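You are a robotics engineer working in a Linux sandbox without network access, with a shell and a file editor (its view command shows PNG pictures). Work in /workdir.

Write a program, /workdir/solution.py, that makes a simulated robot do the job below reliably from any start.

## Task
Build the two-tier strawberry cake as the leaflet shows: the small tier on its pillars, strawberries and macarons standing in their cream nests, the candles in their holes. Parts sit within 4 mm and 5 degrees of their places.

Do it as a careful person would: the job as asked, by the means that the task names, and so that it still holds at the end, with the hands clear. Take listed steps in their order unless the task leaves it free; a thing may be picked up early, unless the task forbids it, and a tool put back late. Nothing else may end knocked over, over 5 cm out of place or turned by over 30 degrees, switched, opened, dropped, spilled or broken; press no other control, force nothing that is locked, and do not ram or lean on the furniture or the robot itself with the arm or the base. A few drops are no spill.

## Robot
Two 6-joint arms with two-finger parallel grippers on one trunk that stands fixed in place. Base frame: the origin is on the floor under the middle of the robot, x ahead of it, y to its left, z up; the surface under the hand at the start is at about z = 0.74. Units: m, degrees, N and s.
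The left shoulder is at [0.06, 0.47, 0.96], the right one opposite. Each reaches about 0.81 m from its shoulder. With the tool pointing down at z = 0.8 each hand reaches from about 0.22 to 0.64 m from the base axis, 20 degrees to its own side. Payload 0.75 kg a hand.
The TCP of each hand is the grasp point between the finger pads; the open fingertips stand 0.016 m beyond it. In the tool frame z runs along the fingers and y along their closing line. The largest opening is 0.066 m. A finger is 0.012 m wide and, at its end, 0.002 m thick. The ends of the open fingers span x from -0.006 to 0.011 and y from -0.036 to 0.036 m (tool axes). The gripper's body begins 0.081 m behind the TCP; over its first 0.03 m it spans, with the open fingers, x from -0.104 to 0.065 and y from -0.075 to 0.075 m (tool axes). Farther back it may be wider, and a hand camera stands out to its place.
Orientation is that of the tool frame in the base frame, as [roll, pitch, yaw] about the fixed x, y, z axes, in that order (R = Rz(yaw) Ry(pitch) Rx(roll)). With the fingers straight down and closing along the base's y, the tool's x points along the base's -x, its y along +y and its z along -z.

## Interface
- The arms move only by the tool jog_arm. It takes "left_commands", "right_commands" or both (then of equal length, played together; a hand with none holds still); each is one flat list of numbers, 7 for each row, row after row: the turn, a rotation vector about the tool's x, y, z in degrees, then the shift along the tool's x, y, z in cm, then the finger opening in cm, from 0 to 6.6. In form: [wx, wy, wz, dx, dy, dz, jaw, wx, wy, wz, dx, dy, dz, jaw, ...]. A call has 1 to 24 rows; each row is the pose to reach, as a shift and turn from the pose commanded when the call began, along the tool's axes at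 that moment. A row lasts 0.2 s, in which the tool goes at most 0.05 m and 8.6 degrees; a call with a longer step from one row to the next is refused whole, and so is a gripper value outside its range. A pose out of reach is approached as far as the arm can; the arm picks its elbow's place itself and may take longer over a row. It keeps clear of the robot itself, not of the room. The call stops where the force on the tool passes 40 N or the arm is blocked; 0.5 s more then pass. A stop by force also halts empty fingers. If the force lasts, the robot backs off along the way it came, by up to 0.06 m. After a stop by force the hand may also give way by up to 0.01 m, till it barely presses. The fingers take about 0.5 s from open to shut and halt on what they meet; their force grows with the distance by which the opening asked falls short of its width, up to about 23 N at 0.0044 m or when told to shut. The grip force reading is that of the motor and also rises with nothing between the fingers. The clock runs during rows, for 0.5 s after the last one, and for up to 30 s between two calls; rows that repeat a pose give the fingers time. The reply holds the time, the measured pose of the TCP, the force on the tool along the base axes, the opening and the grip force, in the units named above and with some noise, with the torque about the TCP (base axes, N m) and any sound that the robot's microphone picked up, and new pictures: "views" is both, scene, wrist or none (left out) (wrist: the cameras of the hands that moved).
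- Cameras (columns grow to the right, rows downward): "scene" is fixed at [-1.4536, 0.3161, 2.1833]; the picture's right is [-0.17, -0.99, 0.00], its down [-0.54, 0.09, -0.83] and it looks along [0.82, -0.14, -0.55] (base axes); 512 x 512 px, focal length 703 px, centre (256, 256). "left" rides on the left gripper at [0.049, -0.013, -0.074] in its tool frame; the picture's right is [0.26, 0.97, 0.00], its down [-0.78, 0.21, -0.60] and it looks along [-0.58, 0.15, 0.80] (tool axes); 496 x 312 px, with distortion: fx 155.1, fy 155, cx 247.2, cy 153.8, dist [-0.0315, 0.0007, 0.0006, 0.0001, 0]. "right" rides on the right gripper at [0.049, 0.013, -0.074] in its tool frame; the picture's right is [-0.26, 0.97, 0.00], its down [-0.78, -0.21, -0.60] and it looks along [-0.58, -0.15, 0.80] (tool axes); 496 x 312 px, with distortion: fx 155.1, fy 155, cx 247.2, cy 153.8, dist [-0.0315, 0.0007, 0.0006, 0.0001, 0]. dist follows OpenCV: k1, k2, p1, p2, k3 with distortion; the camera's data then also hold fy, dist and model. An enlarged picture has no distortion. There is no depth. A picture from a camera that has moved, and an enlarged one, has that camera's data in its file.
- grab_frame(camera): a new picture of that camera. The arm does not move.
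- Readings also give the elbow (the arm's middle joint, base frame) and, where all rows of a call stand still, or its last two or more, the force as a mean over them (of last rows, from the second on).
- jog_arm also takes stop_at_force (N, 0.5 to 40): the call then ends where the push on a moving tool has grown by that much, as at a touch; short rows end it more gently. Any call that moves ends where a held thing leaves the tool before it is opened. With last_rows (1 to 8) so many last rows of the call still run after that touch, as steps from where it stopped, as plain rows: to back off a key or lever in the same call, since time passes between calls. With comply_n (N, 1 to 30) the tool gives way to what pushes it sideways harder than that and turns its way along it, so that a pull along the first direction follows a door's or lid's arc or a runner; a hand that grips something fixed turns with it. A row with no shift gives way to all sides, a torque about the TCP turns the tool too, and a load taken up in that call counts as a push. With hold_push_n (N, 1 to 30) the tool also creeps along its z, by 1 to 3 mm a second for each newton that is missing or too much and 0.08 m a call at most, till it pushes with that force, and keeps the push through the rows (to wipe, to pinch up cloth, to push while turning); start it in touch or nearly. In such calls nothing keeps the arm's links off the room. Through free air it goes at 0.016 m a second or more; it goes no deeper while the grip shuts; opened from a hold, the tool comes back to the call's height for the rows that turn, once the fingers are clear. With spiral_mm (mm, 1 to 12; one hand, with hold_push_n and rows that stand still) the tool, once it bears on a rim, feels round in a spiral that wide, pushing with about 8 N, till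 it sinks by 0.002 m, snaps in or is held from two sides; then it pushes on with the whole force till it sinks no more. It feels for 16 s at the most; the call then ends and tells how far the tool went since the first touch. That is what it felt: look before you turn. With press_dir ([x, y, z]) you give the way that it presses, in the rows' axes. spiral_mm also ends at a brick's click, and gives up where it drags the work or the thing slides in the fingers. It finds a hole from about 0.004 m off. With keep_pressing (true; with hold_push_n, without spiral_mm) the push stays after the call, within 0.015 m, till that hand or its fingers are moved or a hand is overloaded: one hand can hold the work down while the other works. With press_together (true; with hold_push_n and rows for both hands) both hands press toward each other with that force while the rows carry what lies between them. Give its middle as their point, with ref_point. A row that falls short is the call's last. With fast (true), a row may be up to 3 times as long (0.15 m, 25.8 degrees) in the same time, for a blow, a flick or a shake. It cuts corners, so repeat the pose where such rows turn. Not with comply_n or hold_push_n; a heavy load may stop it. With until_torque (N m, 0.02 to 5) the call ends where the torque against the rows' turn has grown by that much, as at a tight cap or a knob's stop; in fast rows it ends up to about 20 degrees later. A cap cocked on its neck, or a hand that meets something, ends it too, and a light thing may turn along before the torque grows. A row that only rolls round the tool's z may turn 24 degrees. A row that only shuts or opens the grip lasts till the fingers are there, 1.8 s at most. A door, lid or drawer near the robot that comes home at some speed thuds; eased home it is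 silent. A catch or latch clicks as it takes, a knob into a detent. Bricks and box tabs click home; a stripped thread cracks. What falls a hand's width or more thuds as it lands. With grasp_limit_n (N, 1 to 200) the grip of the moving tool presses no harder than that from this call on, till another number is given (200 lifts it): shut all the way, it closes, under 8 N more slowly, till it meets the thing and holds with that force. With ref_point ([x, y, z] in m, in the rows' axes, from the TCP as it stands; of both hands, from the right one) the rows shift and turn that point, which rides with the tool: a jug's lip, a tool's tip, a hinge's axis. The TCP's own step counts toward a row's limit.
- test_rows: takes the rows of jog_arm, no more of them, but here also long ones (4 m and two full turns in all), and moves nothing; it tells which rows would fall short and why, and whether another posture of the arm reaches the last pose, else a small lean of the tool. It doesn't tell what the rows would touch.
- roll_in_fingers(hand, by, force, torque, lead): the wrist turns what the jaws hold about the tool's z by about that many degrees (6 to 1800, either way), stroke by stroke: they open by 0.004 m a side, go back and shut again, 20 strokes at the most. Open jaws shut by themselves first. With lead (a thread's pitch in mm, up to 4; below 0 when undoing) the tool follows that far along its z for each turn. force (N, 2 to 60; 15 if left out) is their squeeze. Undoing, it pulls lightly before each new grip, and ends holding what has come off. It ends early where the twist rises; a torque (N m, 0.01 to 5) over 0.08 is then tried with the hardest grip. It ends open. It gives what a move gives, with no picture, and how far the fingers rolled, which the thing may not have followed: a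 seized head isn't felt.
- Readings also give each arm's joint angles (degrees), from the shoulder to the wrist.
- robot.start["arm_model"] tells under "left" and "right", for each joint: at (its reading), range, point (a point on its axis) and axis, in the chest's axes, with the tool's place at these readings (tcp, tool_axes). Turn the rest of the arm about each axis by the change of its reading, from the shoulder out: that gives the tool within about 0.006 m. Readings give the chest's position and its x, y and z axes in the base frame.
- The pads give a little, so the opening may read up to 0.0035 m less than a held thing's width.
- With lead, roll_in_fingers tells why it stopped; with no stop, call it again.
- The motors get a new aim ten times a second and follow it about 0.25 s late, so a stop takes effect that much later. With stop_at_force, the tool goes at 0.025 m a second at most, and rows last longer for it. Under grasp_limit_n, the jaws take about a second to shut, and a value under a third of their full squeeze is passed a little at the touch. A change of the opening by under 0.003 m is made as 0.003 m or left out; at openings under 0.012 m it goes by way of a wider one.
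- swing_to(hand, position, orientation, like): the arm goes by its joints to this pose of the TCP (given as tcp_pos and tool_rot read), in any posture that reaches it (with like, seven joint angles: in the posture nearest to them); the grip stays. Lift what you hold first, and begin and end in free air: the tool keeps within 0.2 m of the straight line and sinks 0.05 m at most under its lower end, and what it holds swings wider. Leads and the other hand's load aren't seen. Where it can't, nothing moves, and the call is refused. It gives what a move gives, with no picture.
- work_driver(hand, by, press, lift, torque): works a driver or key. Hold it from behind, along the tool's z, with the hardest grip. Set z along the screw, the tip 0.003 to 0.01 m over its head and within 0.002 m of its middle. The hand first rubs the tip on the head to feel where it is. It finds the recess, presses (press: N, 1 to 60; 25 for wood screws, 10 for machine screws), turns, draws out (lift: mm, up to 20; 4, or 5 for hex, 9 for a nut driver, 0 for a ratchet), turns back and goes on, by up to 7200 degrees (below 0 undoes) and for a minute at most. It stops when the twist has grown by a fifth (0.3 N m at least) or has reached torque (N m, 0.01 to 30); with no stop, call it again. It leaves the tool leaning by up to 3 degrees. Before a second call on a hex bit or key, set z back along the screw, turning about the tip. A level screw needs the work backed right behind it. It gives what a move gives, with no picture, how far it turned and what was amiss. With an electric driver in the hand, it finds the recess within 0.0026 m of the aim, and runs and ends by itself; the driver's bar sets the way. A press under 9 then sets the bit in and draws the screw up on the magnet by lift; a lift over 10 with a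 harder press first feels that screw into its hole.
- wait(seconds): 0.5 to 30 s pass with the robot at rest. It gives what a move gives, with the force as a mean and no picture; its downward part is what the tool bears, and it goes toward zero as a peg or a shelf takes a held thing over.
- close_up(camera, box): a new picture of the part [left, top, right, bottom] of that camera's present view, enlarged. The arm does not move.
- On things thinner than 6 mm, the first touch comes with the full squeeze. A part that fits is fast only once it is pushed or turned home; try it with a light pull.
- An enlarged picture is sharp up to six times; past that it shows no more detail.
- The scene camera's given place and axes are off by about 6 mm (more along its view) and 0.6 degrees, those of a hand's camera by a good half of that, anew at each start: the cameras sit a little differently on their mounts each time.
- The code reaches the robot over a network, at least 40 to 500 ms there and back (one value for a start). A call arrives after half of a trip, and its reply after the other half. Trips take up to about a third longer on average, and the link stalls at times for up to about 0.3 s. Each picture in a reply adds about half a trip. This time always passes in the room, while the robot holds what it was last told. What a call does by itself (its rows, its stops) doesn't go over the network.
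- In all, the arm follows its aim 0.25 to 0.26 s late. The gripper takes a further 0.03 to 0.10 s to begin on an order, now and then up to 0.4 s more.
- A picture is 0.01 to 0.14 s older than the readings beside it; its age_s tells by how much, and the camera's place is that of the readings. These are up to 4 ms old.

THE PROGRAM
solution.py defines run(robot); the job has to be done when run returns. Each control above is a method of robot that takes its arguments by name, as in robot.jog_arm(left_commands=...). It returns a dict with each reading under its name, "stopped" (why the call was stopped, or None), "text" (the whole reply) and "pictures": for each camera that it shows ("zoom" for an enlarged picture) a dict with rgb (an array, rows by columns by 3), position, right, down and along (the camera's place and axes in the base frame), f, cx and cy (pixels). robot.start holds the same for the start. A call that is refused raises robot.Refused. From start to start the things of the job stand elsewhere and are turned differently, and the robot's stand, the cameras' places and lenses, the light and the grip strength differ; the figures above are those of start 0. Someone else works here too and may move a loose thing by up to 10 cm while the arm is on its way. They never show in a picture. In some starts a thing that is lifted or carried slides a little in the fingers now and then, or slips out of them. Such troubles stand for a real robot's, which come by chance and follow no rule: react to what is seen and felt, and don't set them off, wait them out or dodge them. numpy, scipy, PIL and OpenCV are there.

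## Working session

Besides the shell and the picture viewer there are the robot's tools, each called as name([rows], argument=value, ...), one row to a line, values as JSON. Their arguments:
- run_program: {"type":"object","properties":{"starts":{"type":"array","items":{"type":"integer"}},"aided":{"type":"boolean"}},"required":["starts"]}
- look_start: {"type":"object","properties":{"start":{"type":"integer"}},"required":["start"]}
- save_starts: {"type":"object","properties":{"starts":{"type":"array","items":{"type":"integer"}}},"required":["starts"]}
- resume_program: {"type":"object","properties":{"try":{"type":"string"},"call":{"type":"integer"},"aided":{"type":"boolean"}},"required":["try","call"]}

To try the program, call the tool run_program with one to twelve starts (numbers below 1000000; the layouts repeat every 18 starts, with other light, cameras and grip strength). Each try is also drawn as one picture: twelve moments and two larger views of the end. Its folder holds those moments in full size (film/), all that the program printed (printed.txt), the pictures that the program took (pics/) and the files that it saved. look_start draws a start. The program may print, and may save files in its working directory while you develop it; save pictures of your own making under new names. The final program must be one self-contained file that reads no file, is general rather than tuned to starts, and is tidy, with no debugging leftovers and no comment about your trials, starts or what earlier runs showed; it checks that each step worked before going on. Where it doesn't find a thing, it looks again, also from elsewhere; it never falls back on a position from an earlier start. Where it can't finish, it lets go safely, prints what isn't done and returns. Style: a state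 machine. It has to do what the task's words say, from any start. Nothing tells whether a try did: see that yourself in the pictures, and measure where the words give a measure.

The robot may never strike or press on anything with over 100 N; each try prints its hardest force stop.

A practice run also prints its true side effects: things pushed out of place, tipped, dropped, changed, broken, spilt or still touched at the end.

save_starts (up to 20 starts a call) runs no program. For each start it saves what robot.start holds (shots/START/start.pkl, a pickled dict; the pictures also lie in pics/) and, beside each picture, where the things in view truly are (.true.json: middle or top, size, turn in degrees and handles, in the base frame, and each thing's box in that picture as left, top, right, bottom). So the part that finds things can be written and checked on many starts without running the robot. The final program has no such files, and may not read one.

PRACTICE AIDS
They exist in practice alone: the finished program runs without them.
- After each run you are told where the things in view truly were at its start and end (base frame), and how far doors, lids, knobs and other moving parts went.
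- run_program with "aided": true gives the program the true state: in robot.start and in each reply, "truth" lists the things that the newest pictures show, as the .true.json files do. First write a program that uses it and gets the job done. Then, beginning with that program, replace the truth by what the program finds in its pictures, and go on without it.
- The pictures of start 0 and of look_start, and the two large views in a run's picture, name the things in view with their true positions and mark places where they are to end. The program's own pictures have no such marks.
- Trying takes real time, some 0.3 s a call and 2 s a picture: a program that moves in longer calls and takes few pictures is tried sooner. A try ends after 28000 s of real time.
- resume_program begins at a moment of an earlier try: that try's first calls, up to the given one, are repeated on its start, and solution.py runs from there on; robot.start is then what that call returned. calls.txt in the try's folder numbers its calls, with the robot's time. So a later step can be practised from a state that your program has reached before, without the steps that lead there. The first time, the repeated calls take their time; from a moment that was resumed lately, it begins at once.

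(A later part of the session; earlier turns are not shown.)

```bash
cd /workdir; cat src/50_calibration.py src/55_world.py
```

```text
# ---------------------------------------------------------------------------
# Calibration: the large tier is the target that both hands' cameras measure
# ---------------------------------------------------------------------------

def cake_template(yaw, scale, cell):
    half = int(0.13 / cell)
    template = np.zeros((2 * half + 1,) * 2, np.float32)
    corners = np.array([[1, 1, 0], [1, -1, 0], [-1, -1, 0], [-1, 1, 0]]) * [0.0133, 0.0151, 0]

    def cells(frame, points):
        return np.round((apply(turn(2, yaw) @ frame, points)[..., :2] * scale / cell + half) * 16).astype(np.int32)

    cv2.fillPoly(template, [cells(np.eye(4), 0.116 * circle(60))], -1, shift=4)
    cv2.fillPoly(template, [cells(np.eye(4), 0.107 * circle(60))], 1, shift=4)
    cv2.polylines(template, [*cells(ROUND_NESTS, 0.018 * circle(24)), *cells(SQUARE_NESTS, corners)], True, -2, 3,
                  shift=4)
    return template / np.float32(scale ** 2)


def spot_cake(view, near, span, yaws):
    """A rough pose of the large tier from one view, even by an arm that isn't calibrated yet."""
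    cell, level = 0.002, TABLE + CAKE_HEIGHT
    line = np.arange(-span - 0.13, span + 0.13, cell)
    x, y = np.meshgrid(near[0] + line, near[1] + line)
    pink, shown = view.read(Tones.icing, np.stack([x, y, 0 * x + level], -1))
    pink, best = np.float32((pink - 0.5) * shown), (-np.inf,)
    for yaw, scale in zip(*combinations(yaws, (0.92, 1, 1.08))):
        template = cake_template(yaw, scale, cell)
        _, score, _, corner = cv2.minMaxLoc(cv2.matchTemplate(pink, template, cv2.TM_CCORR))
        best = max(best, (score, yaw, scale, *line[np.add(corner, len(template) // 2)]))
    _, yaw, scale, dx, dy = best
    eye = place_of(view.camera)
    return shift(eye + (np.array([near[0] + dx, near[1] + dy, level]) - eye) / scale) @ turn(2, yaw)


def fit_cake(view, guess):
    fit = Fit(LARGE_TIER, guess, [view], freedom=(10, 10, 10, 5, 5, 5), reach=7, slop=(0.15, 0.05), frame=guess)
    return fit if fit.support > 0.45 and fit.matched.sum() > 80 else None


def balance_white(view, cake):
    """Make the cream look white to this camera."""
    rings = apply(cake @ ROUND_NESTS, 0.018 * circle(24) + 5 * MM * Z).reshape(-1, 3)
    pixels, _ = view.project(rings)
    colours = view.sample(view.rgb, pixels)[view.sample(view.clear, pixels) > 0]
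    if len(colours) > 20:
        view.arm.white = view.arm.white * np.median(colours, 0)


class Calibration:
    """Finds the offsets of the joints, the cameras' true mounts and the pose of the large tier."""

    def __init__(self, arms):
        self.arms, self.sightings = arms, []

    def add(self, view, fit):
        spread = fit.covariance + np.diag([0.4, 0.4, 0.4, 0.15, 0.15, 0.15]) ** 2
        self.sightings.append((view.arm, view.read_q, invert(view.camera) @ fit.pose,
                               np.linalg.inv(np.linalg.cholesky(spread))))

    def solve(self, cake):
        """Returns the cake's pose and each sighting's misfit in standard deviations."""
        owner, read_q, seen, whiten = (np.array(column) for column in zip(*self.sightings))
        expected = np.concatenate([[1.2, 0.3, 0.3, 3, 3, 3, 4, 4, 4, 0.4, 0.4, 0.4]] * 2 + [[200, 200, 1, 20]])

        def cake_at(x):
            return shift([*(place_of(cake)[:2] + x[24:26] * MM), TABLE + CAKE_HEIGHT + x[26] * MM]) @ turn(
                2, heading(cake[:3, 0]) + x[27])

        def misfits(x):
            cameras = np.zeros_like(seen)
            for arm, own in zip(self.arms, x[:24].reshape(2, 12)):
                cameras[owner == arm] = (arm.forward(read_q[owner == arm] + own[:6])
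                                         @ shift(own[6:9] * MM) @ arm.stated_mount @ nudge([0, 0, 0, *own[9:]]))
            return (whiten @ as_nudge(invert(cameras @ seen) @ cake_at(x))[..., None])[..., 0]

        x = np.zeros(28)
        for scale in (30, 5, 2):
            x = least_squares(lambda x: np.concatenate([misfits(x).ravel(), x / expected]), x, loss='cauchy',
                              f_scale=scale, x_scale=np.minimum(expected, 3), max_nfev=25).x
        for arm, own in zip(self.arms, x[:24].reshape(2, 12)):
            arm.offsets = own[:6]
            arm.mount = shift(own[6:9] * MM) @ arm.stated_mount @ nudge([0, 0, 0, *own[9:]])
        return cake_at(x), norm(misfits(x)) / np.sqrt(6)


def find_cake(world, arm):
    """Look from high up, at one stretch of the table after another, till the large tier shows."""
    for x, y in ((0.48, 0), (0.55, 0.1), (0.4, -0.1), (0.6, -0.15), (0.4, 0.25), (0.48, 0)):
        target = np.array([x, y, TABLE + CAKE_HEIGHT])
        world.post(arm, target, (0.3, 0.36), lambda q, side: norm(q - PARK) / 300 - side[:, 2])
        view = arm.look_at(target, 0.22)
        brightest = view.rgb.min(-1) > np.percentile(view.rgb.min(-1), 99)
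        arm.white = arm.white * np.median(view.rgb[brightest], 0)
        guess = spot_cake(arm.look_at(target, 0.22), target, 0.2, np.arange(-45, 45, 5))
        view = arm.look_at(place_of(guess), 0.13)
        fit = fit_cake(view, spot_cake(view, place_of(guess), 0.03, np.arange(-45, 45, 4)))
        if fit:
            balance_white(view, fit.pose)
            return fit.pose
    raise Trouble('the large tier is nowhere to be seen')


def calibrate(world, count=10):
    """Each camera measures the large tier from postures as unlike each other as can be. Returns its pose."""
    calibration = Calibration(world.arms)
    for arm in world.arms:
        world.travel(world.other(arm), PARK)
        cake, visited, seen = find_cake(world, arm), [], 0

        def likeness(q, side):
            gaps = [norm((q - old) * [1, 1.5, 1.5, 1, 1.3, 0.7]) for old in visited or [q + 1]]
            return 3 * np.maximum(np.abs(q[:, [3, 5]]) - [70, 100], 0).sum(1) - np.min(gaps, 0) + 0.2 * norm(q - arm.q)

        while seen < count:
            if len(visited) > 2 * count:
                raise Trouble(f'the {arm.name} camera could not be calibrated')
            world.post(arm, place_of(cake), (0.19, 0.33), likeness, lowest=42)
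            visited.append(arm.q)
            view = arm.look_at(place_of(cake), 0.125)
            fit = fit_cake(view, spot_cake(view, place_of(cake), 0.06, heading(cake[:3, 0]) + np.arange(-8, 9, 4)))
            if fit:
                calibration.add(view, fit)
                seen += 1
                if seen in (4, count):
                    cake, misfits = calibration.solve(cake)
    return cake, misfits
# ---------------------------------------------------------------------------
# What is known of the table, and how to move and look without touching it
# ---------------------------------------------------------------------------

GRID_CELL = 0.01
GRID = np.stack(np.meshgrid(np.arange(0.1, 0.95, GRID_CELL), np.arange(-0.75, 0.755, GRID_CELL),
                            TABLE + np.arange(0, 0.3, GRID_CELL), indexing='ij'), -1)
TALLEST = 0.16          # space that has not been seen counts as filled to this height
FAR = 0.05              # greater clearances are all alike


class Thing:
    def __init__(self, shape, pose, at_home=False):
        self.shape, self.pose, self.at_home = shape, pose, at_home
        self.seat = None
        self.measured = at_home                 # its pose is sure enough to plan a grip

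    def rides_on(self, tier):
        return bool(self.seat and self.seat.tier) and (self.seat.tier is tier or self.seat.tier.rides_on(tier))

    @property
    def middle(self):
        return apply(self.pose, [self.shape.middle])[0]

    def distance(self, points):
        return self.shape.distance((points - place_of(self.pose)) @ self.pose[:3, :3])


def body_spheres(arm, q, opening=None):
    """Spheres [..., n, 4] that fill the forearm, the hand and what it holds; with an opening, the empty hand."""
    frames, own = arm.links(q), np.vstack([FINGERS, HAND])
    if opening is None:
        opening = max(arm.width, arm.jaw) if arm.held else arm.jaw
        if arm.held:
            skin = apply(arm.grip, arm.held.shape.skin)
            own = np.vstack([own, np.column_stack([skin, np.full(len(skin), MM)])])
    spread = np.outer(np.sign(own[:, 1]) * (np.arange(len(own)) < len(FINGERS)), Y)
    hand = apply(frames[-1], own[:, :3] + np.multiply.outer(opening, spread) / 2)
    centres = np.concatenate([apply(frames[2], np.outer(np.linspace(0, 0.26, 7), Z)), hand], -2)
    radii = np.broadcast_to(np.append(np.full(7, 0.04), own[:, 3]), centres.shape[:-1])
    return np.concatenate([centres, radii[..., None]], -1)


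class World:
    def __init__(self, robot):
        self.arms = Arm(robot, 'left'), Arm(robot, 'right')
        self.things = [Thing(block, np.eye(4)) for block in ROBOT_BODY]
        self.cake = self.small_tier = None
        self.racks, self.boards = [], []
        self.random = np.random.default_rng(0)
        self.set_clutter(GRID[..., 2] < TABLE + TALLEST)

    def other(self, arm):
        return self.arms[arm is self.arms[0]]

    def ground(self, point):
        """The height of the table or of the board under a point."""
        return TABLE + BOARD_HEIGHT * any(board.distance(np.append(point[:2], TABLE + 0.004)) < 0 for board in self.boards)

    def parts(self, shape):
        return [thing for thing in self.things if thing.shape is shape]

    def stack(self, tier):
        return [tier] + [thing for thing in self.things if thing.rides_on(tier)]

    def move(self, tier, pose):
        """Note a tier's new pose; what stands on it has moved along."""
        tier.pose = pose
        for thing in self.things:
            if thing.seat and thing.seat.tier is tier:
                self.move(thing, thing.seat.pose)

    @contextmanager
    def supposing(self, tier, pose):
        before = tier.pose
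        self.move(tier, pose)
        try:
            yield
        finally:
            self.move(tier, before)

    def look(self, arm, target, radius):
        """A picture of a place, with the other hand masked."""
        view, other = arm.look_at(target, radius), self.other(arm)
        body = HAND[:, None, :3] + HAND[:, None, 3:] * np.vstack([np.eye(3), -np.eye(3)])
        for points in (*finger_points(other.width), body.reshape(-1, 3)):
            view.hide(apply(other.tool, points))
        return view

    def masked(self, view, subject, on=None):
        """A copy of a view with the things masked that may hide a subject or be taken for it, but for the tier it is on."""
        view, eye = copy.copy(view), place_of(view.camera)
        depth = norm(subject.middle - eye) + (0 if isinstance(subject.shape, Part) else subject.shape.radius)
        for thing in self.things:
            movable = isinstance(thing.shape, Part) or thing is self.small_tier
            hides = norm(thing.middle - eye) < depth or thing.shape is subject.shape
            if movable and hides and thing is not subject and thing is not on:
                view.hide(apply(thing.pose, thing.shape.skin))
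        return view

    def set_clutter(self, filled):
        self.clutter = (ndimage.distance_transform_edt(~filled) - ndimage.distance_transform_edt(filled)) * GRID_CELL

    def clutter_clearance(self, spheres):
        cells = np.moveaxis(spheres[..., :3] - GRID[0, 0, 0], -1, 0) / GRID_CELL
        return (ndimage.map_coordinates(self.clutter, cells, order=1, mode='nearest') - spheres[..., 3]).min(-1)

    def clearance(self, spheres, ignore=()):
        """From the table and the known things."""
        points, radii = spheres[..., :3], spheres[..., 3]
        gaps = np.minimum(points[..., 2] - TABLE - radii, FAR)
        for thing in self.things:
            if thing not in ignore and not any(arm.held is thing for arm in self.arms):
                near = norm(points - thing.middle) - radii < thing.shape.size + FAR
                gaps[near] = np.minimum(gaps[near], thing.distance(points[near]) - radii[near])
        return gaps.min(-1)

    def room(self, arm, q, opening=None):
        """An arm's clearances [4, ...]: from known things, clutter, the other arm, and what may have been moved."""
        spheres, other = body_spheres(arm, q, opening), self.other(arm)
        return np.array([self.clearance(spheres), self.clutter_clearance(spheres),
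                         spheres_apart(spheres, body_spheres(other, other.q)) - 0.03,
                         (spheres[..., 2] - spheres[..., 3]).min(-1) - TABLE - 0.045])

    def apart(self, arm, q, postures):
        """Which of an arm's postures q leave room for the other arm in all of its postures."""
        spheres = body_spheres(self.other(arm), np.array(postures)).reshape(-1, 4)
        return spheres_apart(body_spheres(arm, q), spheres) > 0.055

    def make_way(self, arm, postures):
        other = self.other(arm)
        if not self.apart(other, other.q, postures):
            self.travel(other, PARK)

    def travel(self, arm, goal, jaw=None):
        """Go to joint angles through free air. The fingers close before they set out, and open once they are there."""
        arm.jaw = min(arm.jaw, jaw or OPEN)
        if not arm.aim_known:
            arm.renew_aim()
        if np.abs(goal - arm.q).max() > 1.5:
            for q in self.route(arm, arm.q, goal)[1:]:
                arm.swing(q)
        if jaw and abs(jaw - arm.width) > 0.003:
            arm.set_jaw(jaw)

    def route(self, arm, start, goal):
        """Straight in joint space, or by way of higher postures where something is in between."""
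        def raised(q, by):
            return np.clip(q + by * np.array([0, -1, 0.3, 0, 0.7, 0]), JOINT_LOW + 3, JOINT_HIGH - 3)

        routes = [[start, goal]]
        for by in (10, 22, 40):
            routes += [[start, raised((start + goal) / 2, by), goal], [start, raised(start, by), raised(goal, by), goal]]
        routes += [[start, raised(start, 25), PARK, raised(goal, 25), goal], [start, PARK, goal]]
        routes += [[start, raised((start + goal) / 2 + self.random.normal(0, 25, 6), 20), goal] for _ in range(20)]
        ends = self.room(arm, np.array([start, goal]))
        best = (-np.inf, None)
        for route in routes:
            way = np.vstack([np.linspace(a, b, int(np.abs(b - a).max() / 2.5) + 3) for a, b in zip(route, route[1:])])
            run = np.append(0, np.cumsum(norm(np.diff(place_of(arm.forward(way)), axis=0))))
            wanted = np.minimum(np.minimum(ends[:, :1] + 0.15 * run, ends[:, 1:] + 0.15 * (run[-1] - run)), 0.028)
            room = self.room(arm, way)
            touches = np.any(room[:2].min(1) < np.minimum(ends[:2].min(1) - 0.002, 0.008))
            spare = ((room - wanted).min(1) * [1, 1, 1, 0.4]).min() - touches
            best = max(best, (spare, route), key=lambda option: option[0])
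            if spare > -0.003:
                break
        if best[0] < -0.02:
            raise Trouble(f'no free way for the {arm.name} arm')
        return best[1]

    def post(self, arm, points, distances, cost, lowest=20, ignore=(), allowed=None):
        """Take the camera to where it sees some points past its open fingers, at the least cost(q, direction)."""
        def spread(low, high):
            return self.random.uniform(low, high, 9000)

        points = np.atleast_2d(points)
        target = points.mean(0)
        towards = turn(2, spread(0, 360)) @ turn(1, np.degrees(np.arccos(spread(np.sin(np.radians(lowest)), 1))))
        cameras = (shift(target) @ towards @ shift(np.outer(spread(*distances), Z)) @ turn(0, 180)
                   @ turn(2, spread(0, 360)) @ turn(1, spread(-28, 28)) @ turn(0, -spread(17, 31)))
        q = arm.solve(cameras @ invert(arm.mount))
        window = View({'rgb': np.zeros((300, 450, 3)), 'f': 150, 'cx': 225, 'cy': 150}, arm, OPEN)
        in_view = window.shows(apply(window.camera @ invert(cameras), points)).all(1)
        q, eyes = (a[arm.within_limits(q, slack=-4) & in_view] for a in (q, place_of(cameras)))
        order = np.argsort(cost(q, unit(eyes - target)))
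        for batch in np.array_split(order, len(order) // 40 + 1):
            rays = unit(eyes[batch, None] - points)[:, :, None] * np.linspace(0.02, 0.15, 14)[:, None]
            sight = (points[:, None] + rays).reshape(len(batch), -1, 3)
            good = ((self.room(arm, q[batch], OPEN).min(0) > 0.02)
                    & (self.clearance(np.pad(sight, ((0, 0), (0, 0), (0, 1))), ignore) > 0.004))
            if allowed:
                good &= allowed(q[batch], sight)
            if good.any():
                return self.travel(arm, q[batch[np.argmax(good)]], OPEN)
        raise Trouble(f'the {arm.name} camera has no place to look from')


def spheres_apart(these, those):
    these, those = these[..., these.reshape(-1, *these.shape[-2:])[0, :, 3] > 0.009, :], those[those[:, 3] > 0.009]
    return (norm(these[..., None, :3] - those[:, :3]) - these[..., None, 3] - those[:, 3]).min((-1, -2))
```

```bash
cd /workdir; cat src/60_search.py src/65_looking.py src/70_planning.py
```

```text
# ---------------------------------------------------------------------------
# Finding things in pictures
# ---------------------------------------------------------------------------

def lattice(low, high, cell):
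    return np.stack(np.meshgrid(*[np.arange(a, b + cell / 2, cell) for a, b in zip(low, high)], indexing='ij'), -1)


def directions(spacing):
    """Unit vectors all around, about that many degrees apart."""
    tilts = np.linspace(0, 180, int(180 / spacing) + 1)
    return np.vstack([np.sin(tilt) * circle(int(np.sin(tilt) * 360 / spacing) + 1) + np.cos(tilt) * Z
                      for tilt in np.radians(tilts)])


def likely_poses(shape, views, low, high, axes, cell):
    """Poses in a box, best first, at which the shape is filled with its colour and the space around it is not."""
    points = lattice(low - shape.size / 2 * np.array([1, 1, 0]), high + shape.size / 2, cell).astype(np.float32)
    colour = vote(views, shape.materials[0], points)
    radius, z = shape.pieces[0].T
    centre = (z[0] + z[-1]) / 2 * Z
    rings = [(np.interp(level, z, radius), level * Z - centre) for level in np.linspace(z[0], z[-1], 9)[1:-1]]
    core = np.vstack([max(r - 0.003, 0.001) * circle(4, 40 * k) + at for k, (r, at) in enumerate(rings)])
    halo = np.vstack([(r + 0.009) * circle(4, 40 * k) + at for k, (r, at) in enumerate(rings)])
    promise = colour - 0.5 * ndimage.uniform_filter(colour, int((4 * radius.max() + 0.02) / cell))
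    promise *= np.all((points >= low) & (points <= high), -1)
    seeds = np.argsort(-promise, axis=None)[:min(np.sum(promise > 0.25), 4000)]
    seeds = np.column_stack(np.unravel_index(seeds, promise.shape))
    frames = frame_along(axes)

    def mean_colour(offsets):
        cells = np.clip(seeds[:, None] + np.round(offsets / cell).astype(int), 0, np.array(colour.shape) - 1)
        return colour[cells[..., 0], cells[..., 1], cells[..., 2]].mean(1)

    scores = np.array([mean_colour(apply(T, core)) - 0.6 * mean_colour(apply(T, halo)) for T in frames])
    order = np.argsort(-scores.max(0))[:np.sum(scores.max(0) > 0.2)]
    return shift(points[tuple(seeds[order].T)]) @ frames[scores.argmax(0)[order]] @ shift(-centre)


def best_views(views, shape, T, count=6):
    shown = [view for view in views if view.shows(apply(T, shape.skin)).mean() > 0.5]
    return sorted(shown, key=lambda view: norm(place_of(view.camera) - place_of(T)) / view.f)[:count]


def fit_at_home(shape, guess, views, reach=6.0):
    """Fit a part that stands as parts do at the start: in its rack, or upright on the table or the board."""
    return Fit(shape, guess, views, (5, 5, 0.7, 1, 1, 10), reach, floor=TABLE + (shape.rack.top if shape.rack else 0))


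def fit_anyhow(world, shape, guess, views):
    """The part near a guess and how well it fits: at home if that explains the pictures about as well."""
    views, middle = best_views(views, shape, guess), apply(guess, [shape.middle])[0]
    core = np.mean(shape.pieces[0][[0, -1], 1]) * Z
    turns = turn(0, [0] if shape.flips else [0, 180])
    if shape is STRAWBERRY:
        turns = invert(pose(guess[:3, :3])) @ turn(2, np.arange(0, 360, 60)) @ turn(1, 100)
    fits = [Fit(shape, start, views, (6, 6, 6, 25, 25, 25), reach=6) for start in guess @ shift(core) @ turns @ shift(-core)]
    loose = max(fits, key=lambda fit: fit.support)
    height = shape.home if shape.rack else world.ground(middle)
    home = fit_at_home(shape, shift([*middle[:2], height]) @ turn(2, heading(axis_of(loose.pose))) @ turn(1, shape.tilt), views)
    if home.support + 0.06 > loose.support:
        return Thing(shape, home.pose, at_home=True), home.support + 0.06
    return Thing(shape, loose.pose), loose.support


def find_parts(world, shape, views, low, high, count):
    """Up to count parts in a box that aren't known yet, the surest first."""
    def is_new(poses):
        points = apply(poses, [shape.middle])
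        spheres = np.pad(points, ((0, 0), (0, 0), (0, 1)))
        return ((world.clearance(spheres, ignore=world.racks) > 0.4 * min(shape.pieces[0][:, 0].max(), 0.01))
                & (world.clutter_clearance(spheres) > -0.012))

    axes = np.vstack([Z, directions(14 if shape.size > 0.03 else 40)])
    poses = likely_poses(shape, views, low, high, axes, 0.005 if norm(high - low) > 0.5 else 0.004)
    poses, found = poses[is_new(poses)], []
    while len(poses) and len(found) < 2 * count + 2:
        thing, support = fit_anyhow(world, shape, poses[0], views)
        found.append((support * is_new(thing.pose[None])[0], thing))
        middles = apply(poses, [shape.middle])[:, 0]
        poses = poses[(Thing(shape, poses[0]).distance(middles) > 0.012) & (thing.distance(middles) > 0.012)]
    parts = []
    for support, thing in sorted(found, key=lambda entry: -entry[0]):
        if support > 0.55 and all(other.distance(thing.middle) > 0.004 for other in parts):
            parts.append(thing)
    return parts[:count]


def find_small_tier(world, views):
    poses = likely_poses(SMALL_TIER, views, np.array([0.2, -0.56, 0.775]), np.array([0.8, 0.56, 0.785]), Z[None], 0.008)
    poses = poses[world.cake.distance(place_of(poses)) > 0.05]
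    if len(poses):
        fit = fit_small_tier(shift([*place_of(poses[0])[:2], TABLE - SMALL_TIER.foot]), views)
        if fit.support > 0.5:
            return Thing(SMALL_TIER, fit.pose)


def fit_small_tier(guess, views):
    """The dark holes and the pale handles tell how it is turned; then its edges are fitted."""
    views = best_views(views, SMALL_TIER, guess)
    guess = Fit(SMALL_TIER, guess, views, (8, 8, 1, 0.01, 0.01, 0.01), reach=8).pose
    poses = guess @ turn(2, np.arange(0, 360, 3))
    handles = np.array([[x, y, z] for x, z in ((81, -25), (-81, -25), (73, -48), (-73, -48)) for y in (-9, 0, 9)]) * MM
    score = (vote(views, Tones.hole, apply(poses, place_of(CANDLE_HOLES) - MM * Z)).mean(1)
             + vote(views, Tones.white, apply(poses, handles)).mean(1))
    return Fit(SMALL_TIER, poses[np.argmax(score)], views, (4, 4, 1, 0.3, 0.3, 5), reach=3)


def find_boards(views, cake):
    """The white board that the strawberries came on: the largest white patch that wood surrounds."""
    cell = 0.005
    points = lattice((0.2, -0.6, TABLE + BOARD_HEIGHT), (0.8, 0.6, TABLE + BOARD_HEIGHT), cell)[:, :, 0]
    white = (vote(views, Tones.white, points) + vote(views, Tones.berry, points) > 0.6) & (cake.distance(points) > 0.015)
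    labels, count = ndimage.label(ndimage.binary_opening(white, np.ones((7, 7))))
    boards = []
    for patch in (labels == k + 1 for k in range(count)):
        border = ndimage.binary_dilation(patch, iterations=4) & ~ndimage.binary_dilation(patch, iterations=2)
        if patch.sum() * cell ** 2 > 0.012 and np.mean(vote(views, Tones.wood, points[border]) > 0.4) > 0.65:
            centre, size, yaw = cv2.minAreaRect(np.float32(points[patch][:, :2]))
            half = np.array(size) / 2 / MM + 4
            boards.append(Thing(Block((*-half, 0), (*half, BOARD_HEIGHT / MM)), shift([*centre, TABLE]) @ turn(2, yaw)))
    return boards


def carve_clutter(views, things):
    """Space is free where a camera saw the table or a known thing through it. The rest is jars and the like."""
    free = GRID[..., 2] > TABLE + TALLEST
    for view in views:
        tones = Tones(view.rgb)
        known = np.any([view.cover(apply(thing.pose, thing.shape.skin)) for thing in things], 0)
        ours = np.max([tones.white(), tones.icing(), tones.berry(), tones.macaron(), tones.candle()], 0)
        explained = ndimage.uniform_filter(np.float32(tones.wood() + known * ours > 0.5), 5)
        seen_through, shown = view.read_image(explained, GRID)
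        free |= shown & (seen_through > 0.8)
    standing = ~free & (np.cumsum(~free, 2) > 0.6 * np.arange(1, free.shape[2] + 1))
    heights = ndimage.grey_opening((standing * (GRID[..., 2] - TABLE + GRID_CELL / 2)).max(2), 3)
    return GRID[..., 2] - TABLE < np.where(heights > 0.05, ndimage.grey_dilation(heights, 3), -1)[..., None]
# ---------------------------------------------------------------------------
# Looking round the table
# ---------------------------------------------------------------------------

PARTS = STRAWBERRY, MACARON, CANDLE, PILLAR
BENCH = np.array([[0.2, -0.56, 0.745], [0.8, 0.56, 0.81]])
SURVEY = [(0.33, 0.05, 60), (0.62, 0.08, 120), (0.7, 0.25, 170), (0.68, 0.48, 200), (0.45, 0.5, 250), (0.45, 0.28, 0),
          (0.3, 0.35, 300), (0.55, 0.35, 110)]      # x, y and the bearing of the camera, for the left arm


def nearest_arm(world, point):
    return min(world.arms, key=lambda arm: norm(point - arm.shoulder))


def wide_views(world, arm, target, direction):
    world.travel(world.other(arm), PARK)
    world.post(arm, target, (0.3, 0.38), lambda q, side: norm(side - direction) + norm(q - PARK) / 400, lowest=35,
               ignore=world.things)
    return [arm.look((0, 0, 260, 164)), arm.look((236, 0, 496, 164))]


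def survey(world):
    """Pictures of the whole table, and more of the spots that they leave in doubt. Maps what stands in the way."""
    views = []
    for arm in world.arms[::-1]:
        for x, y, bearing in SURVEY:
            mirror = np.array([1, arm.side, 1])
            views += wide_views(world, arm, mirror * [x, y, TABLE], mirror * unit(circle(1, bearing)[0] + 1.5 * Z))
    if world.small_tier is None:
        world.small_tier = find_small_tier(world, views)
        world.things += [world.small_tier] if world.small_tier else []
    if not world.boards:
        world.boards = find_boards(views, world.cake)
        world.things += world.boards
    inner = (np.abs(GRID[:, :, 0, 0] - 0.44) < 0.2) & (np.abs(GRID[:, :, 0, 1]) < 0.43)
    for attempt in range(5):
        filled = carve_clutter(views, world.things[len(ROBOT_BODY):])
        labels, count = ndimage.label(filled.any(2) & inner)
        if count == 0 or attempt == 4:
            break
        spot = GRID[:, :, 0][labels == 1 + attempt % count].mean(0)
        views += wide_views(world, nearest_arm(world, spot), spot, unit(circle(1, 180 + 100 * attempt)[0] + 2 * Z))
    world.set_clutter(filled)
    return views


def add_part(world, part):
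    world.things.append(part)
    if part.at_home and part.shape.rack and all(norm((rack.middle - part.middle)[:2]) > 0.015 for rack in world.racks):
        world.racks.append(Thing(part.shape.rack, shift([*part.middle[:2], TABLE])))
        world.things.append(world.racks[-1])


def close_views(world, target, radius, count=3, ignore=()):
    """Pictures of a place from sides as unlike each other as the nearer arm can manage."""
    arm, views, sides = nearest_arm(world, target), [], [Z]
    world.travel(world.other(arm), PARK)

    def cost(q, side):
        apart = np.minimum(angle_between(side[:, None], np.array(sides)).min(1), 60)
        return norm(q - arm.q) / 400 + np.abs(side[:, 2] - 0.55) / 2 - apart / 40

    for _ in range(count):
        world.post(arm, target, (0.13 + radius, 0.2 + radius), cost, ignore=ignore)
        views.append(world.look(arm, target, radius))
        sides.append(unit(place_of(views[-1].camera) - target))
    return views


def seek_part(world, shape, near, span):
    """A part that isn't known yet, within span of a point; None if there is none."""
    views = close_views(world, near, span + shape.size, count=3 if span < 0.05 else 4,
                        ignore=world.racks if span < 0.05 else world.things)
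    low = np.append(near[:2] - span, max(near[2] - span, TABLE + 0.004))
    return next(iter(find_parts(world, shape, views, low, near + np.minimum(span, [1, 1, 0.05]), 1)), None)
# ---------------------------------------------------------------------------
# Choosing the arm, the grip and the way for a part
# ---------------------------------------------------------------------------

PAD = 0.003 * X         # the middle of the fingers' ends, in the tool frame
SPARE = 0.013           # how much wider than a part the fingers open beside it
STAND_OFF = 0.05
HOVER = 0.014
PILLAR_DEPTH = 0.05


class Seat:
    """A place for a part: on a tier, or on the table on the way there. depth: how far the part sinks into it."""

    def __init__(self, shape, tier, local, depth):
        self.shape, self.tier, self.local, self.depth = shape, tier, local, depth
        self.part = None

    @property
    def pose(self):
        return self.tier.pose @ self.local if self.tier else self.local

    @property
    def entry(self):
        """Where the part's lowest point enters."""
        skin = apply(self.pose, self.shape.skin)
        return np.append(skin.mean(0)[:2], skin[:, 2].min() + self.depth)


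class Grips:
    """Ways to hold a shape: poses of the tool in its frame, with the widths held and what speaks against each."""

    def __init__(self, shape, *kinds):
        self.turns = shape.turns
        self.tool, self.width, self.cost = (np.concatenate(column) for column in zip(*kinds))

    def plain(self, limit):
        """The tool poses, widths and costs of the grips that cost less than a limit, from all sides."""
        keep, turns = self.cost < limit, self.turns[::2]
        return ((turns[:, None] @ self.tool[keep]).reshape(-1, 4, 4), np.tile(self.width[keep], len(turns)),
                np.tile(self.cost[keep], len(turns)))


def side_grips(shape, heights, tilts, depths, cost=0):
    """The fingers close across the part's axis. The first height and the first depth are the best."""
    height, tilt, roll, depth = combinations(np.array(heights) * MM, tilts, (0, 180), np.array(depths) * MM)
    tool = shift(np.outer(height, Z)) @ turn(1, 180 - tilt) @ turn(2, roll) @ shift(-np.outer(depth, Z) - PAD)
    cost += np.abs(height / MM - heights[0]) / 15 + np.abs(depth / MM - depths[0]) / 6 + ((tilt - 35) / 50) ** 2
    return tool, 2 * shape.radius_at(height), cost


def face_grips(depths):
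    side, depth = combinations((90, -90), np.array(depths) * MM)
    return turn(0, side) @ shift(-np.outer(depth, Z) - PAD), np.full(len(side), 0.02), np.abs(depth / MM - depths[0]) / 6


def handle_grips():
    """The fingers close on the edges of a handle; the hand leans outward, best with its camera over the tier."""
    side, lean, roll = combinations((0, 180), np.arange(0, 68, 7.5), (0, 180))
    tool = turn(2, side) @ shift([0.08125, 0, -0.035]) @ turn(1, 180 + lean) @ turn(2, roll) @ shift(-0.008 * Z - PAD)
    return tool, np.full(len(side), 0.028), roll / 120 + np.abs(lean - 45) / 60


GRIPS = {shape: Grips(shape, *kinds) for shape, *kinds in [
    (SMALL_TIER, handle_grips()),
    (PILLAR, side_grips(PILLAR, (88, 96), np.arange(15, 125, 7.5), (6, 12))),
    (STRAWBERRY, side_grips(STRAWBERRY, (16, 19), np.arange(0, 125, 7.5), (10, 12))),
    (MACARON, face_grips((9, 11, 13)), side_grips(MACARON, (0,), np.arange(20, 161, 10), (11,), cost=4)),
    (CANDLE, side_grips(CANDLE, (38, 50), np.arange(15, 125, 7.5), (7, 13)))]}


def way_back(tool):
    """The direction in which the open hand comes and goes: between backward and upward, along the fingers' faces."""
    back, across = Z - axis_of(tool), tool[..., :3, 1]
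    return unit(back - across * np.sum(back * across, -1, keepdims=True))


def awkwardness(q):
    return (np.maximum(40 - q[..., 2], 0) / 7 + np.maximum(28 - q[..., 4], 0) / 9
            + (q[..., 3] / 100) ** 2 + (q[..., 5] / 160) ** 4)


def stance_costs(world, arm, part, tools, widths, rise, ignore=()):
    """What speaks against each tool pose at a part: the open hand must come and go, the shut one rise and sink."""
    back, beside = way_back(tools), widths + SPARE
    moves = [(0 * back, beside), (0.016 * back, beside), (0.033 * back, beside),
             (STAND_OFF * back, beside + SPARE), (rise / 2 * Z + 0 * back, widths), (rise * Z + 0 * back, widths)]
    q = np.array([arm.solve(shift(step) @ tools) for step, _ in moves])
    good = np.flatnonzero(np.all(arm.within_limits(q) & (np.abs(q - q[0]).max(-1) < 45), 0))
    gaps, loose_gaps = np.full((2, len(tools)), -1.0)
    gaps[good] = loose_gaps[good] = FAR
    for k, (_, openings) in enumerate(moves):
        spheres = body_spheres(arm, q[k, good], openings[good])
        gaps[good] = np.minimum(gaps[good], world.clearance(spheres, ignore=(part, *ignore)))
        if k < 4:
            gaps[good] = np.minimum(gaps[good], (part.distance(spheres[..., :3]) - spheres[..., 3]).min(-1) + MM)
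        loose_gaps[good] = np.minimum(loose_gaps[good], world.clutter_clearance(spheres))
        good = good[(gaps[good] > MM) & (loose_gaps[good] > 0)]
    costs = np.full(len(tools), np.inf)
    costs[good] = (awkwardness(q[:, good]).max(0) + np.maximum(6 - gaps[good] / MM, 0) ** 2 / 4
                   + np.maximum(2 - loose_gaps[good] / 0.01, 0) ** 2)
    return costs


def best_stances(world, arm, part, rise, ignore=()):
    """For each grip: the least cost around the part's axis, and that tool pose in the part's frame."""
    grips, turns = GRIPS[part.shape], part.shape.turns
    local = turns[:, None] @ grips.tool
    costs = stance_costs(world, arm, part, (part.pose @ local).reshape(-1, 4, 4), np.tile(grips.width, len(turns)),
                         rise, ignore).reshape(len(turns), -1)
    return costs.min(0), local[costs.argmin(0), np.arange(len(grips.tool))]


def rise_from(part):
    """How far a part must rise to come free."""
    return HOVER + (part.seat.depth if part.seat else 0.018 if part.at_home and part.shape.rack else 0.007)


class Move:
    """One arm takes a part to a seat."""

    def __init__(self, cost, arm, part, seat, part_pose, pick, place, width):
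        self.cost, self.arm, self.part, self.seat = cost, arm, part, seat
        self.part_pose, self.pick, self.place, self.width = part_pose, pick, place, width
        self.goal = None                        # the tool's pose as it lets go
        tool = part_pose @ pick
        self.postures = arm.solve(shift(np.outer([STAND_OFF, 0], way_back(tool))) @ tool)       # before and at the part


class Planner:
    """Plans moves in the world as it is now."""

    def __init__(self, world):
        self.world, self.known = world, {}

    def stances(self, arm, part, T, rise):
        key = (arm, T.tobytes())
            self.known[key] = best_stances(self.world, arm, Thing(part.shape, T), rise, ignore=(part,))

    def direct(self, part, seat, source=None):
        """The best move of a part to a seat, from where it is or from another seat; None if there is none."""
        starts, grips, best = [source.pose if source else part.pose], GRIPS[part.shape], None
        if part.shape is PILLAR:
            starts.append(starts[0] @ shift(PILLAR.top * Z) @ turn(0, 180))
        for arm in self.world.arms:
            place_costs, places = self.stances(arm, part, seat.pose, seat.depth + HOVER)
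            for start in starts if np.isfinite(place_costs).any() else ():
                pick_costs, picks = self.stances(arm, part, start, source.depth + HOVER if source else rise_from(part))
                costs = grips.cost + pick_costs + place_costs
                k = np.argmin(costs)
                if costs[k] < (best.cost if best else np.inf):
                    best = Move(costs[k], arm, part, seat, start, picks[k], places[k], grips.width[k])
        return best

    def plan(self, part, seat, stages):
        """The first move of the best way to a seat, which may lead over one of the stages."""
        best = self.direct(part, seat)
        for stage in stages if best is None or best.cost > 9 else ():
            first = self.direct(part, stage)
            second = first and self.direct(part, seat, source=stage)
            if second:
                first.cost += second.cost + 3
                best = first if best is None or first.cost < best.cost else best
        return best
```

```bash
cd /workdir; cat src/80_handling.py src/85_hauling.py
```

```text
# ---------------------------------------------------------------------------
# Taking a part, and setting it into its seat under the eyes of both hands
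# ---------------------------------------------------------------------------

SQUEEZE = {STRAWBERRY: 4, MACARON: 4, CANDLE: 6, PILLAR: 9, SMALL_TIER: 7}     # N


class Astray(Trouble):
    """A thing is not where it was believed to be."""

    def __init__(self, thing):
        super().__init__(f'the {thing.shape.name} is not where it was')
        self.thing = thing


def come_near(world, move):
    """Bring the open hand before a part, and measure the part once more from there."""
    arm, part = move.arm, move.part
    world.travel(arm, move.postures[0], min(move.width + 2 * SPARE, OPEN))
    view = world.masked(world.look(arm, part.middle, part.shape.size + 0.012), part, part.seat and part.seat.tier)
    fit = Fit(part.shape, move.part_pose, [view], (2, 2, 1, 0.7, 0.7, 3), reach=5, floor=floor_of(part))
    note('near', fit, move.part_pose)
    if fit.support < 0.45 or fit.moved > 0.008:
        raise Astray(part)
    move.part_pose = fit.pose


def floor_of(part):
    """The height below which a part is hidden in its seat or rack."""
    return part.seat.entry[2] + MM if part.seat else TABLE + part.shape.rack.top if part.at_home and part.shape.rack else 0


def close_on(move):
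    arm, part, goal = move.arm, move.part, move.part_pose @ move.pick
    back = way_back(goal)
    before = shift(0.028 * back) @ goal
    arm.jaw = move.width + SPARE
    for within in (1.0, 0.7, 0.6):
        arm.glide(before)
        arm.settle(before, -back, PAD, within * MM)
        arm.advance(-back * (arm.miss(goal, PAD) @ -back))
        miss = arm.miss(goal, PAD) @ goal[:3, :3]
        note('take', miss / MM)
        if np.all(np.abs(miss) < np.array([3, 2, 3.5]) * MM):
            break
    arm.set_jaw(0, SQUEEZE[part.shape])
    note('width', arm.width, move.width)
    if not -0.006 < arm.width - move.width < 0.004 or arm.width < 0.002:
        withdraw(move, goal)
        raise Astray(part)


def withdraw(move, tool):
    """Open the fingers and take them away from about that pose."""
    arm = move.arm
    arm.set_jaw(move.width + SPARE)
    arm.glide(shift(STAND_OFF * way_back(tool) + max(-arm.miss(tool)[2], 0) / 2 * Z) @ tool)


def lift(move):
    arm, part = move.arm, move.part
    rise, arm.held, arm.grip = rise_from(part), part, invert(arm.tool) @ move.part_pose
    arm.grip = shift(-Y * place_of(arm.grip @ move.pick)) @ arm.grip
    if part.seat:
        part.seat.part = None
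    part.seat, part.at_home = None, False
    arm.glide(shift((rise + 0.004) * Z) @ arm.tool, speed=0.03)
    check_hold(move)


def check_hold(move):
    if move.arm.width < max(move.width - 0.009, 0.002):
        raise Trouble(f'the {move.part.shape.name} has slipped out of the {move.arm.name} hand')


def measure_grip(world, arm, tool, views, tier):
    """Fit the held part, which may have slid or swung in the plane of the fingers' faces."""
    part = arm.held
    part.pose = tool @ arm.grip
    views = [world.masked(view, part, tier) for view in views]

    def fit_from(slide):
        frame = tool @ nudge(slide)
        return Fit(part.shape, frame @ arm.grip, views, (3, 0.8, 3, 2, 3, 1.2), reach=4, slop=(0.3, 0.1), frame=frame)

    fit = fit_from(np.zeros(6))
    if fit.support < 0.6:
        x, z, swing = combinations((-6, 0, 6), (-6, 0, 6), (-14, 0, 14))
        other = max((fit_from(slide) for slide in np.column_stack([x, 0 * x, z, 0 * x, swing, 0 * x])),
                    key=lambda fit: fit.support)
        fit = other if other.support > fit.support + 0.1 else fit
    note('grip', fit, part.pose, tool)
    if fit.support < 0.45 or fit.matched.min() < 10:
        raise Trouble(f'the {part.shape.name} cannot be made out in the {arm.name} hand')
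    part.pose, arm.grip = fit.pose, invert(tool) @ fit.pose


def anchor(world, arm, seat):
    """The correction of a hand's pose that makes its camera see the seat's tier where that is known to be."""
    tier = seat.tier
    view = world.masked(world.look(arm, (seat.entry + place_of(tier.pose)) / 2, 0.075), tier)
    fit = Fit(tier.shape, tier.pose, [view], (2, 2, 1.5, 0.4, 0.4, 0.6), reach=4, slop=(0.05, 0.02), frame=tier.pose)
    note('anchor ' + arm.name, fit, tier.pose)
    if fit.support < 0.35:
        raise Astray(tier)
    return tier.pose @ invert(fit.pose)


def placing(world, arm, seat, near):
    """The tool pose that puts the part, as it is held now, into a seat; as like the pose near as it can be."""
    part = Thing(seat.shape, seat.pose)
    tools = seat.pose @ turn(2, np.arange(0, 360, 1.5)) @ invert(arm.grip)
    change = norm(as_nudge(invert(near) @ tools)[:, 3:])
    costs = change / 2 + stance_costs(world, arm, part, tools, np.full(len(tools), arm.width), seat.depth + HOVER, (arm.held,))
    if not np.isfinite(costs).any():
        raise Trouble(f'the {seat.shape.name} cannot be set down as it is held')
    return tools[np.argmin(costs)]


def post_observer(world, arm, seat, postures):
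    """Put the other hand's camera where it sees the seat from the side, across the view of the working hand."""
    other, points = world.other(arm), seat.entry + np.outer([0.008, 0.012 + 0.5 * seat.shape.top], Z)
    own = unit(place_of(arm.forward(postures[0]) @ arm.mount) - points[0])
    hand = body_spheres(arm, postures[:1], arm.width)[0]

    def cost(q, side):
        return np.abs(side @ own) + np.abs(side[:, 2] - 0.45) + norm(q - other.q) / 500 + awkwardness(q) / 10

    def allowed(q, sight):
        free = (norm(sight[:, :14, None] - hand[:, :3]) - hand[:, 3]).min((1, 2)) > 0.004
        return free & world.apart(other, q, postures)

    world.post(other, points, (0.16, 0.3), cost, lowest=12, ignore=(arm.held, seat.tier), allowed=allowed)


def watch(world, arm, seat, part):
    """Both hands' pictures of a part, as seen from the seat's tier, and what that changes in the working hand's pose."""
    views, corrections = [], []
    for camera in (arm, world.other(arm)):
        views.append(world.look(camera, part.middle, part.shape.size + 0.014))
        corrections.append(anchor(world, camera, seat) if seat.tier else np.eye(4))
        views[-1].camera = corrections[-1] @ views[-1].camera
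    return views, corrections[0]


def bring_over(world, move):
    arm, seat = move.arm, move.seat
    move.goal = placing(world, arm, seat, seat.pose @ move.place)
    steps = np.array([(seat.depth + HOVER) * Z, 0 * Z, STAND_OFF * way_back(move.goal)])
    postures = arm.solve(shift(steps) @ move.goal)
    above = arm.solve(shift(steps[0] + 0.015 * Z) @ move.goal)
    world.make_way(arm, postures)
    world.travel(arm, above if arm.within_limits(above) else postures[0])
    check_hold(move)
    arm.held.pose = arm.tool @ arm.grip
    post_observer(world, arm, seat, postures)


def line_up(world, move):
    """Bring the part's foot over the seat, measuring anew after each move."""
    arm, seat, part = move.arm, move.seat, move.part
    for attempt in range(6):
        part.pose = arm.tool @ arm.grip
        views, correction = watch(world, arm, seat, part)
        measure_grip(world, arm, correction @ arm.tool, views, seat.tier)
        move.goal = invert(correction) @ placing(world, arm, seat, correction @ move.goal)
        foot = apply(invert(move.goal) @ invert(correction), [seat.entry - seat.depth * Z])[0]
        miss = arm.miss(move.goal, foot)
        lean = angle_between(axis_of(part.pose), axis_of(seat.pose))
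        note('line', miss / MM, lean)
        if norm(miss[:2]) < (0.8 + 0.15 * attempt) * MM and lean < 1.5 + 0.3 * attempt and arm.is_primed(-Z):
            return
        hover = shift((seat.depth + 0.008) * Z) @ move.goal
        if norm(miss[:2]) > 0.003 or abs(miss[2] + seat.depth + 0.008) > 0.004:
            arm.glide(hover)
        arm.settle(hover, point=foot, within=0.6 * MM)
        check_hold(move)
    raise Trouble(f'the {part.shape.name} could not be lined up with its seat')


def lower(world, move):
    arm, seat = move.arm, move.seat
    for _ in range(8):
        step = min(-arm.miss(move.goal)[2] + 0.0007, 0.016 if seat.depth > 0.02 else 0.03)
        short = arm.advance(-step * Z)
        note('lower', step / MM, short / MM, arm.miss(move.goal) / MM, arm.force)
        if short > 0.004 or arm.miss(move.goal)[2] > -0.0012:
            return


def let_go(world, move):
    arm, part = move.arm, move.part
    part.pose, arm.held = move.seat.pose, None
    part.seat, move.seat.part = move.seat, part
    withdraw(move, move.goal)


def check_seat(world, move):
    """How far (mm, degrees) the part that was just set down is from its seat."""
    part, seat = move.part, move.seat
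    views, _ = watch(world, move.arm, seat, part)
    floor = seat.entry[2] + MM
    fit = Fit(part.shape, seat.pose, [world.masked(view, part, seat.tier) for view in views], (4, 4, 4, 6, 6, 6), reach=5, floor=floor,
              slop=(0.3, 0.1))
    note('seat', fit, seat.pose)
    return fit
# ---------------------------------------------------------------------------
# Moving the tiers: the small one by its handles, the large one by its pillars
# ---------------------------------------------------------------------------

class Haul:
    """One hand or both move a tier through some poses."""

    def __init__(self, tier, way, holds):
        self.tier, self.way, self.holds = tier, way, holds
        self.cost = sum(hold.cost for hold in holds)


def passing(way, speed):
    """The poses of the rows that lead through some poses."""
    return np.concatenate([blend(a, b, soft_shares(a, b, speed)) for a, b in zip(way, way[1:])])


def holds_on(world, arm, tier, part, way):
    """The best few ways in which a hand can hold a part of a tier all along a way."""
    picks, widths, costs = GRIPS[part.shape].plain(np.inf if part is tier else 0.3)
    local = invert(tier.pose) @ part.pose @ picks
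    q = arm.solve(passing(way, 0.2)[:, None] @ local)
    costs = np.where(arm.within_limits(q).all(0) & (np.abs(np.diff(q, axis=0)).max((0, 2)) < 15),
                     costs + awkwardness(q).max(0), np.inf)
    for end in (way[0], way[-1]):
        good = np.isfinite(costs)
        with world.supposing(tier, end):
            costs[good] += stance_costs(world, arm, part, end @ local[good], widths[good], 0) / 2
    best = np.argsort(costs)[:min(np.isfinite(costs).sum(), 12)]
    spheres = body_spheres(arm, q[::3, best], widths[best])
    gaps = np.minimum(world.clearance(spheres, ignore=world.stack(tier)), world.clutter_clearance(spheres)).min(0)
    return [Move(costs[k], arm, part, None, part.pose, picks[k], picks[k], widths[k]) for k in best[gaps > 0.003]]


def plan_haul(world, tier, way, arms):
    """The best holds for one hand or both; None if there are none."""
    parts = [tier] if tier is world.small_tier else [thing for thing in world.parts(PILLAR) if thing.seat]
    choices = []
    for arm in arms:
        choices.append([hold for part in parts for hold in holds_on(world, arm, tier, part, way)])
        if not choices[-1]:
            return None
    for holds in sorted(product(*choices), key=lambda holds: sum(hold.cost for hold in holds)):
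        if len(holds) == 1 or fit_together(*holds):
            return Haul(tier, way, holds)


def fit_together(one, other):
    if norm(place_of(one.part_pose @ one.pick) - place_of(other.part_pose @ other.pick)) < 0.08:
        return False
    these, those = (body_spheres(hold.arm, hold.postures, hold.width + SPARE) for hold in (one, other))
    return spheres_apart(these, those.reshape(-1, 4)).min() > 0.025


def sliding_gap(world, tier, path):
    """How near a tier comes to other things as it slides along a path."""
    rim = np.pad(apply(path, tier.shape.rim), ((0, 0), (0, 0), (0, 1)))
    rim[..., 2] = TABLE + 0.02
    gaps = [thing.distance(rim[..., :3] - low * Z).min(-1) for thing in world.things for low in (0, 0.014)
            if thing not in world.stack(tier)]
    return np.min(gaps + [world.clutter_clearance(rim) + 0.01], 0)


def slides_freely(world, tier, way):
    gaps = sliding_gap(world, tier, passing(way, 0.1))
    return gaps.min() > min(gaps[0] - MM, 0.008) and gaps[-1] > min(gaps[0], 0.012) - MM


def strain(world, seats, cakes):
    """For poses of the large tier: how hard the worst of some seats on it is to reach with a plain, steep grip."""
    worst = np.zeros(len(cakes))
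    for seat in seats:
        both = seat.shape is SMALL_TIER
        tools = seat.local @ GRIPS[seat.shape].plain(1 if both else 0.1)[0]
        tools = cakes[:, None] @ tools[angle_between(axis_of(tools), -Z) < (35 if both else 50)]
        costs = []
        for arm in world.arms:
            q = arm.solve(shift(np.outer([0, 0.04], Z))[:, None, None] @ tools)
            costs.append(np.where(arm.within_limits(q), awkwardness(q), 20).max(0).min(1))
        worst = np.maximum(worst, np.max(costs, 0) if both else np.min(costs, 0))
    return worst


def plan_shift(world, seats):
    """Both hands draw and turn the large tier a little, so that they can reach some seats on it; None if that is no gain."""
    cake, offsets = world.cake, np.vstack([np.zeros(3), 0.02 * circle(8), 0.038 * circle(12)])
    goals = (shift(offsets)[:, None] @ world.cake_origin @ turn(2, np.arange(-24, 25, 6))).reshape(-1, 4, 4)
    gains = (strain(world, seats, shift(0.003 * X) @ cake.pose[None]) - strain(world, seats, shift(0.008 * X) @ goals)
             - norm(as_nudge(invert(cake.pose) @ goals) * [1, 1, 1, 2, 2, 2]) / 70 - 1)
    for goal in goals[np.argsort(-gains)[:min(np.sum(gains > 0), 40)]]:
        haul = slides_freely(world, cake, [cake.pose, goal]) and plan_haul(world, cake, [cake.pose, goal], world.arms)
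        if haul:
            return haul


def carrying_way(start, seat):
    high = max(place_of(start)[2], place_of(seat.pose)[2] + seat.depth) + 0.022
    return [start, *(shift((high - place_of(T)[2]) * Z) @ T for T in (start, seat.pose)), seat.pose]


def plan_carry(world, seat):
    return plan_haul(world, world.small_tier, carrying_way(world.small_tier.pose, seat), world.arms)


def plan_slide(world, seat):
    """One hand slides the small tier to where both can take it to its seat."""
    tier, left, right = world.small_tier, *world.arms
    x, y, yaw = combinations(np.arange(0.25, 0.5, 0.015), np.arange(-0.34, 0.3, 0.02), np.arange(-60, 61, 15))
    goals = shift(np.column_stack([x, y, 0 * x + place_of(tier.pose)[2]])) @ turn(2, heading(seat.pose[:3, 0]) + yaw)
    reach = np.max([norm(apply(goals, [0.16 * X, -0.16 * X]) - arm.shoulder).min(1) for arm in world.arms], 0)
    gaps, steps = sliding_gap(world, tier, goals), place_of(goals) - place_of(tier.pose)
    past_cake = world.cake.distance(tier.middle + np.multiply.outer(np.linspace(0, 1, 8), steps)).min(0) < 0.03
    costs = (norm(steps) + past_cake + 5 * np.maximum(reach - 0.6, 0) + np.abs(yaw) / 1000 + 3 * np.maximum(0.03 - gaps, 0)
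             + world.random.uniform(0, 0.03, len(x)) + np.where(gaps > 0.012, 0, np.inf))
    best = None
    for goal in goals[np.argsort(costs)[:min(np.isfinite(costs).sum(), 60)]]:
        with world.supposing(tier, goal):
            carry = plan_carry(world, seat)
        if carry and (best is None or carry.cost < best.cost):
            slide = find_slide(world, tier, goal)
            if slide:
                slide.cost = slide.cost / 2 + carry.cost
                best = slide if best is None or slide.cost < best.cost else best
        if best and best.cost < 6:
            break
    return best


def find_slide(world, tier, goal):
    """Straight to a goal while turning either way round, else by a detour."""
    start, arm = tier.pose, nearest_arm(world, tier.middle)
    angle = heading((goal @ invert(start))[:3, 0])
    for attempt in range(60):
        detour = np.append(world.random.normal(0, min(attempt // 2, 12) / 250, 2), 0)
        share = world.random.uniform(0, 1) if attempt > 1 else 0.5
        whole = angle - 360 * np.sign(angle) * (attempt % 2 and abs(angle) > 130)
        middle = shift((place_of(goal) - place_of(start)) / 2 + detour) @ start @ turn(2, np.clip(share * whole, -170, 170))
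        way = [start, middle, goal]
        haul = slides_freely(world, tier, way) and plan_haul(world, tier, way, [arm])
        if haul:
            return haul


def take_tier(world, haul):
    """Close the hands on their holds; returns each tool's pose in the tier's frame."""
    for arm in world.arms:
        world.travel(arm, PARK)
    for hold in haul.holds:
        come_near(world, hold)
        close_on(hold)
    return {hold.arm: invert(haul.tier.pose) @ hold.arm.tool for hold in haul.holds}


def lead_tier(world, haul, tools, way, speed=0.04, learn=0.0):
    for leg in zip(way, way[1:]):
        follow({arm: arm.joints_along(passing(leg, speed) @ tool) for arm, tool in tools.items()}, learn=learn)
        world.move(haul.tier, leg[1])
        for hold in haul.holds:
            check_hold(hold)
```

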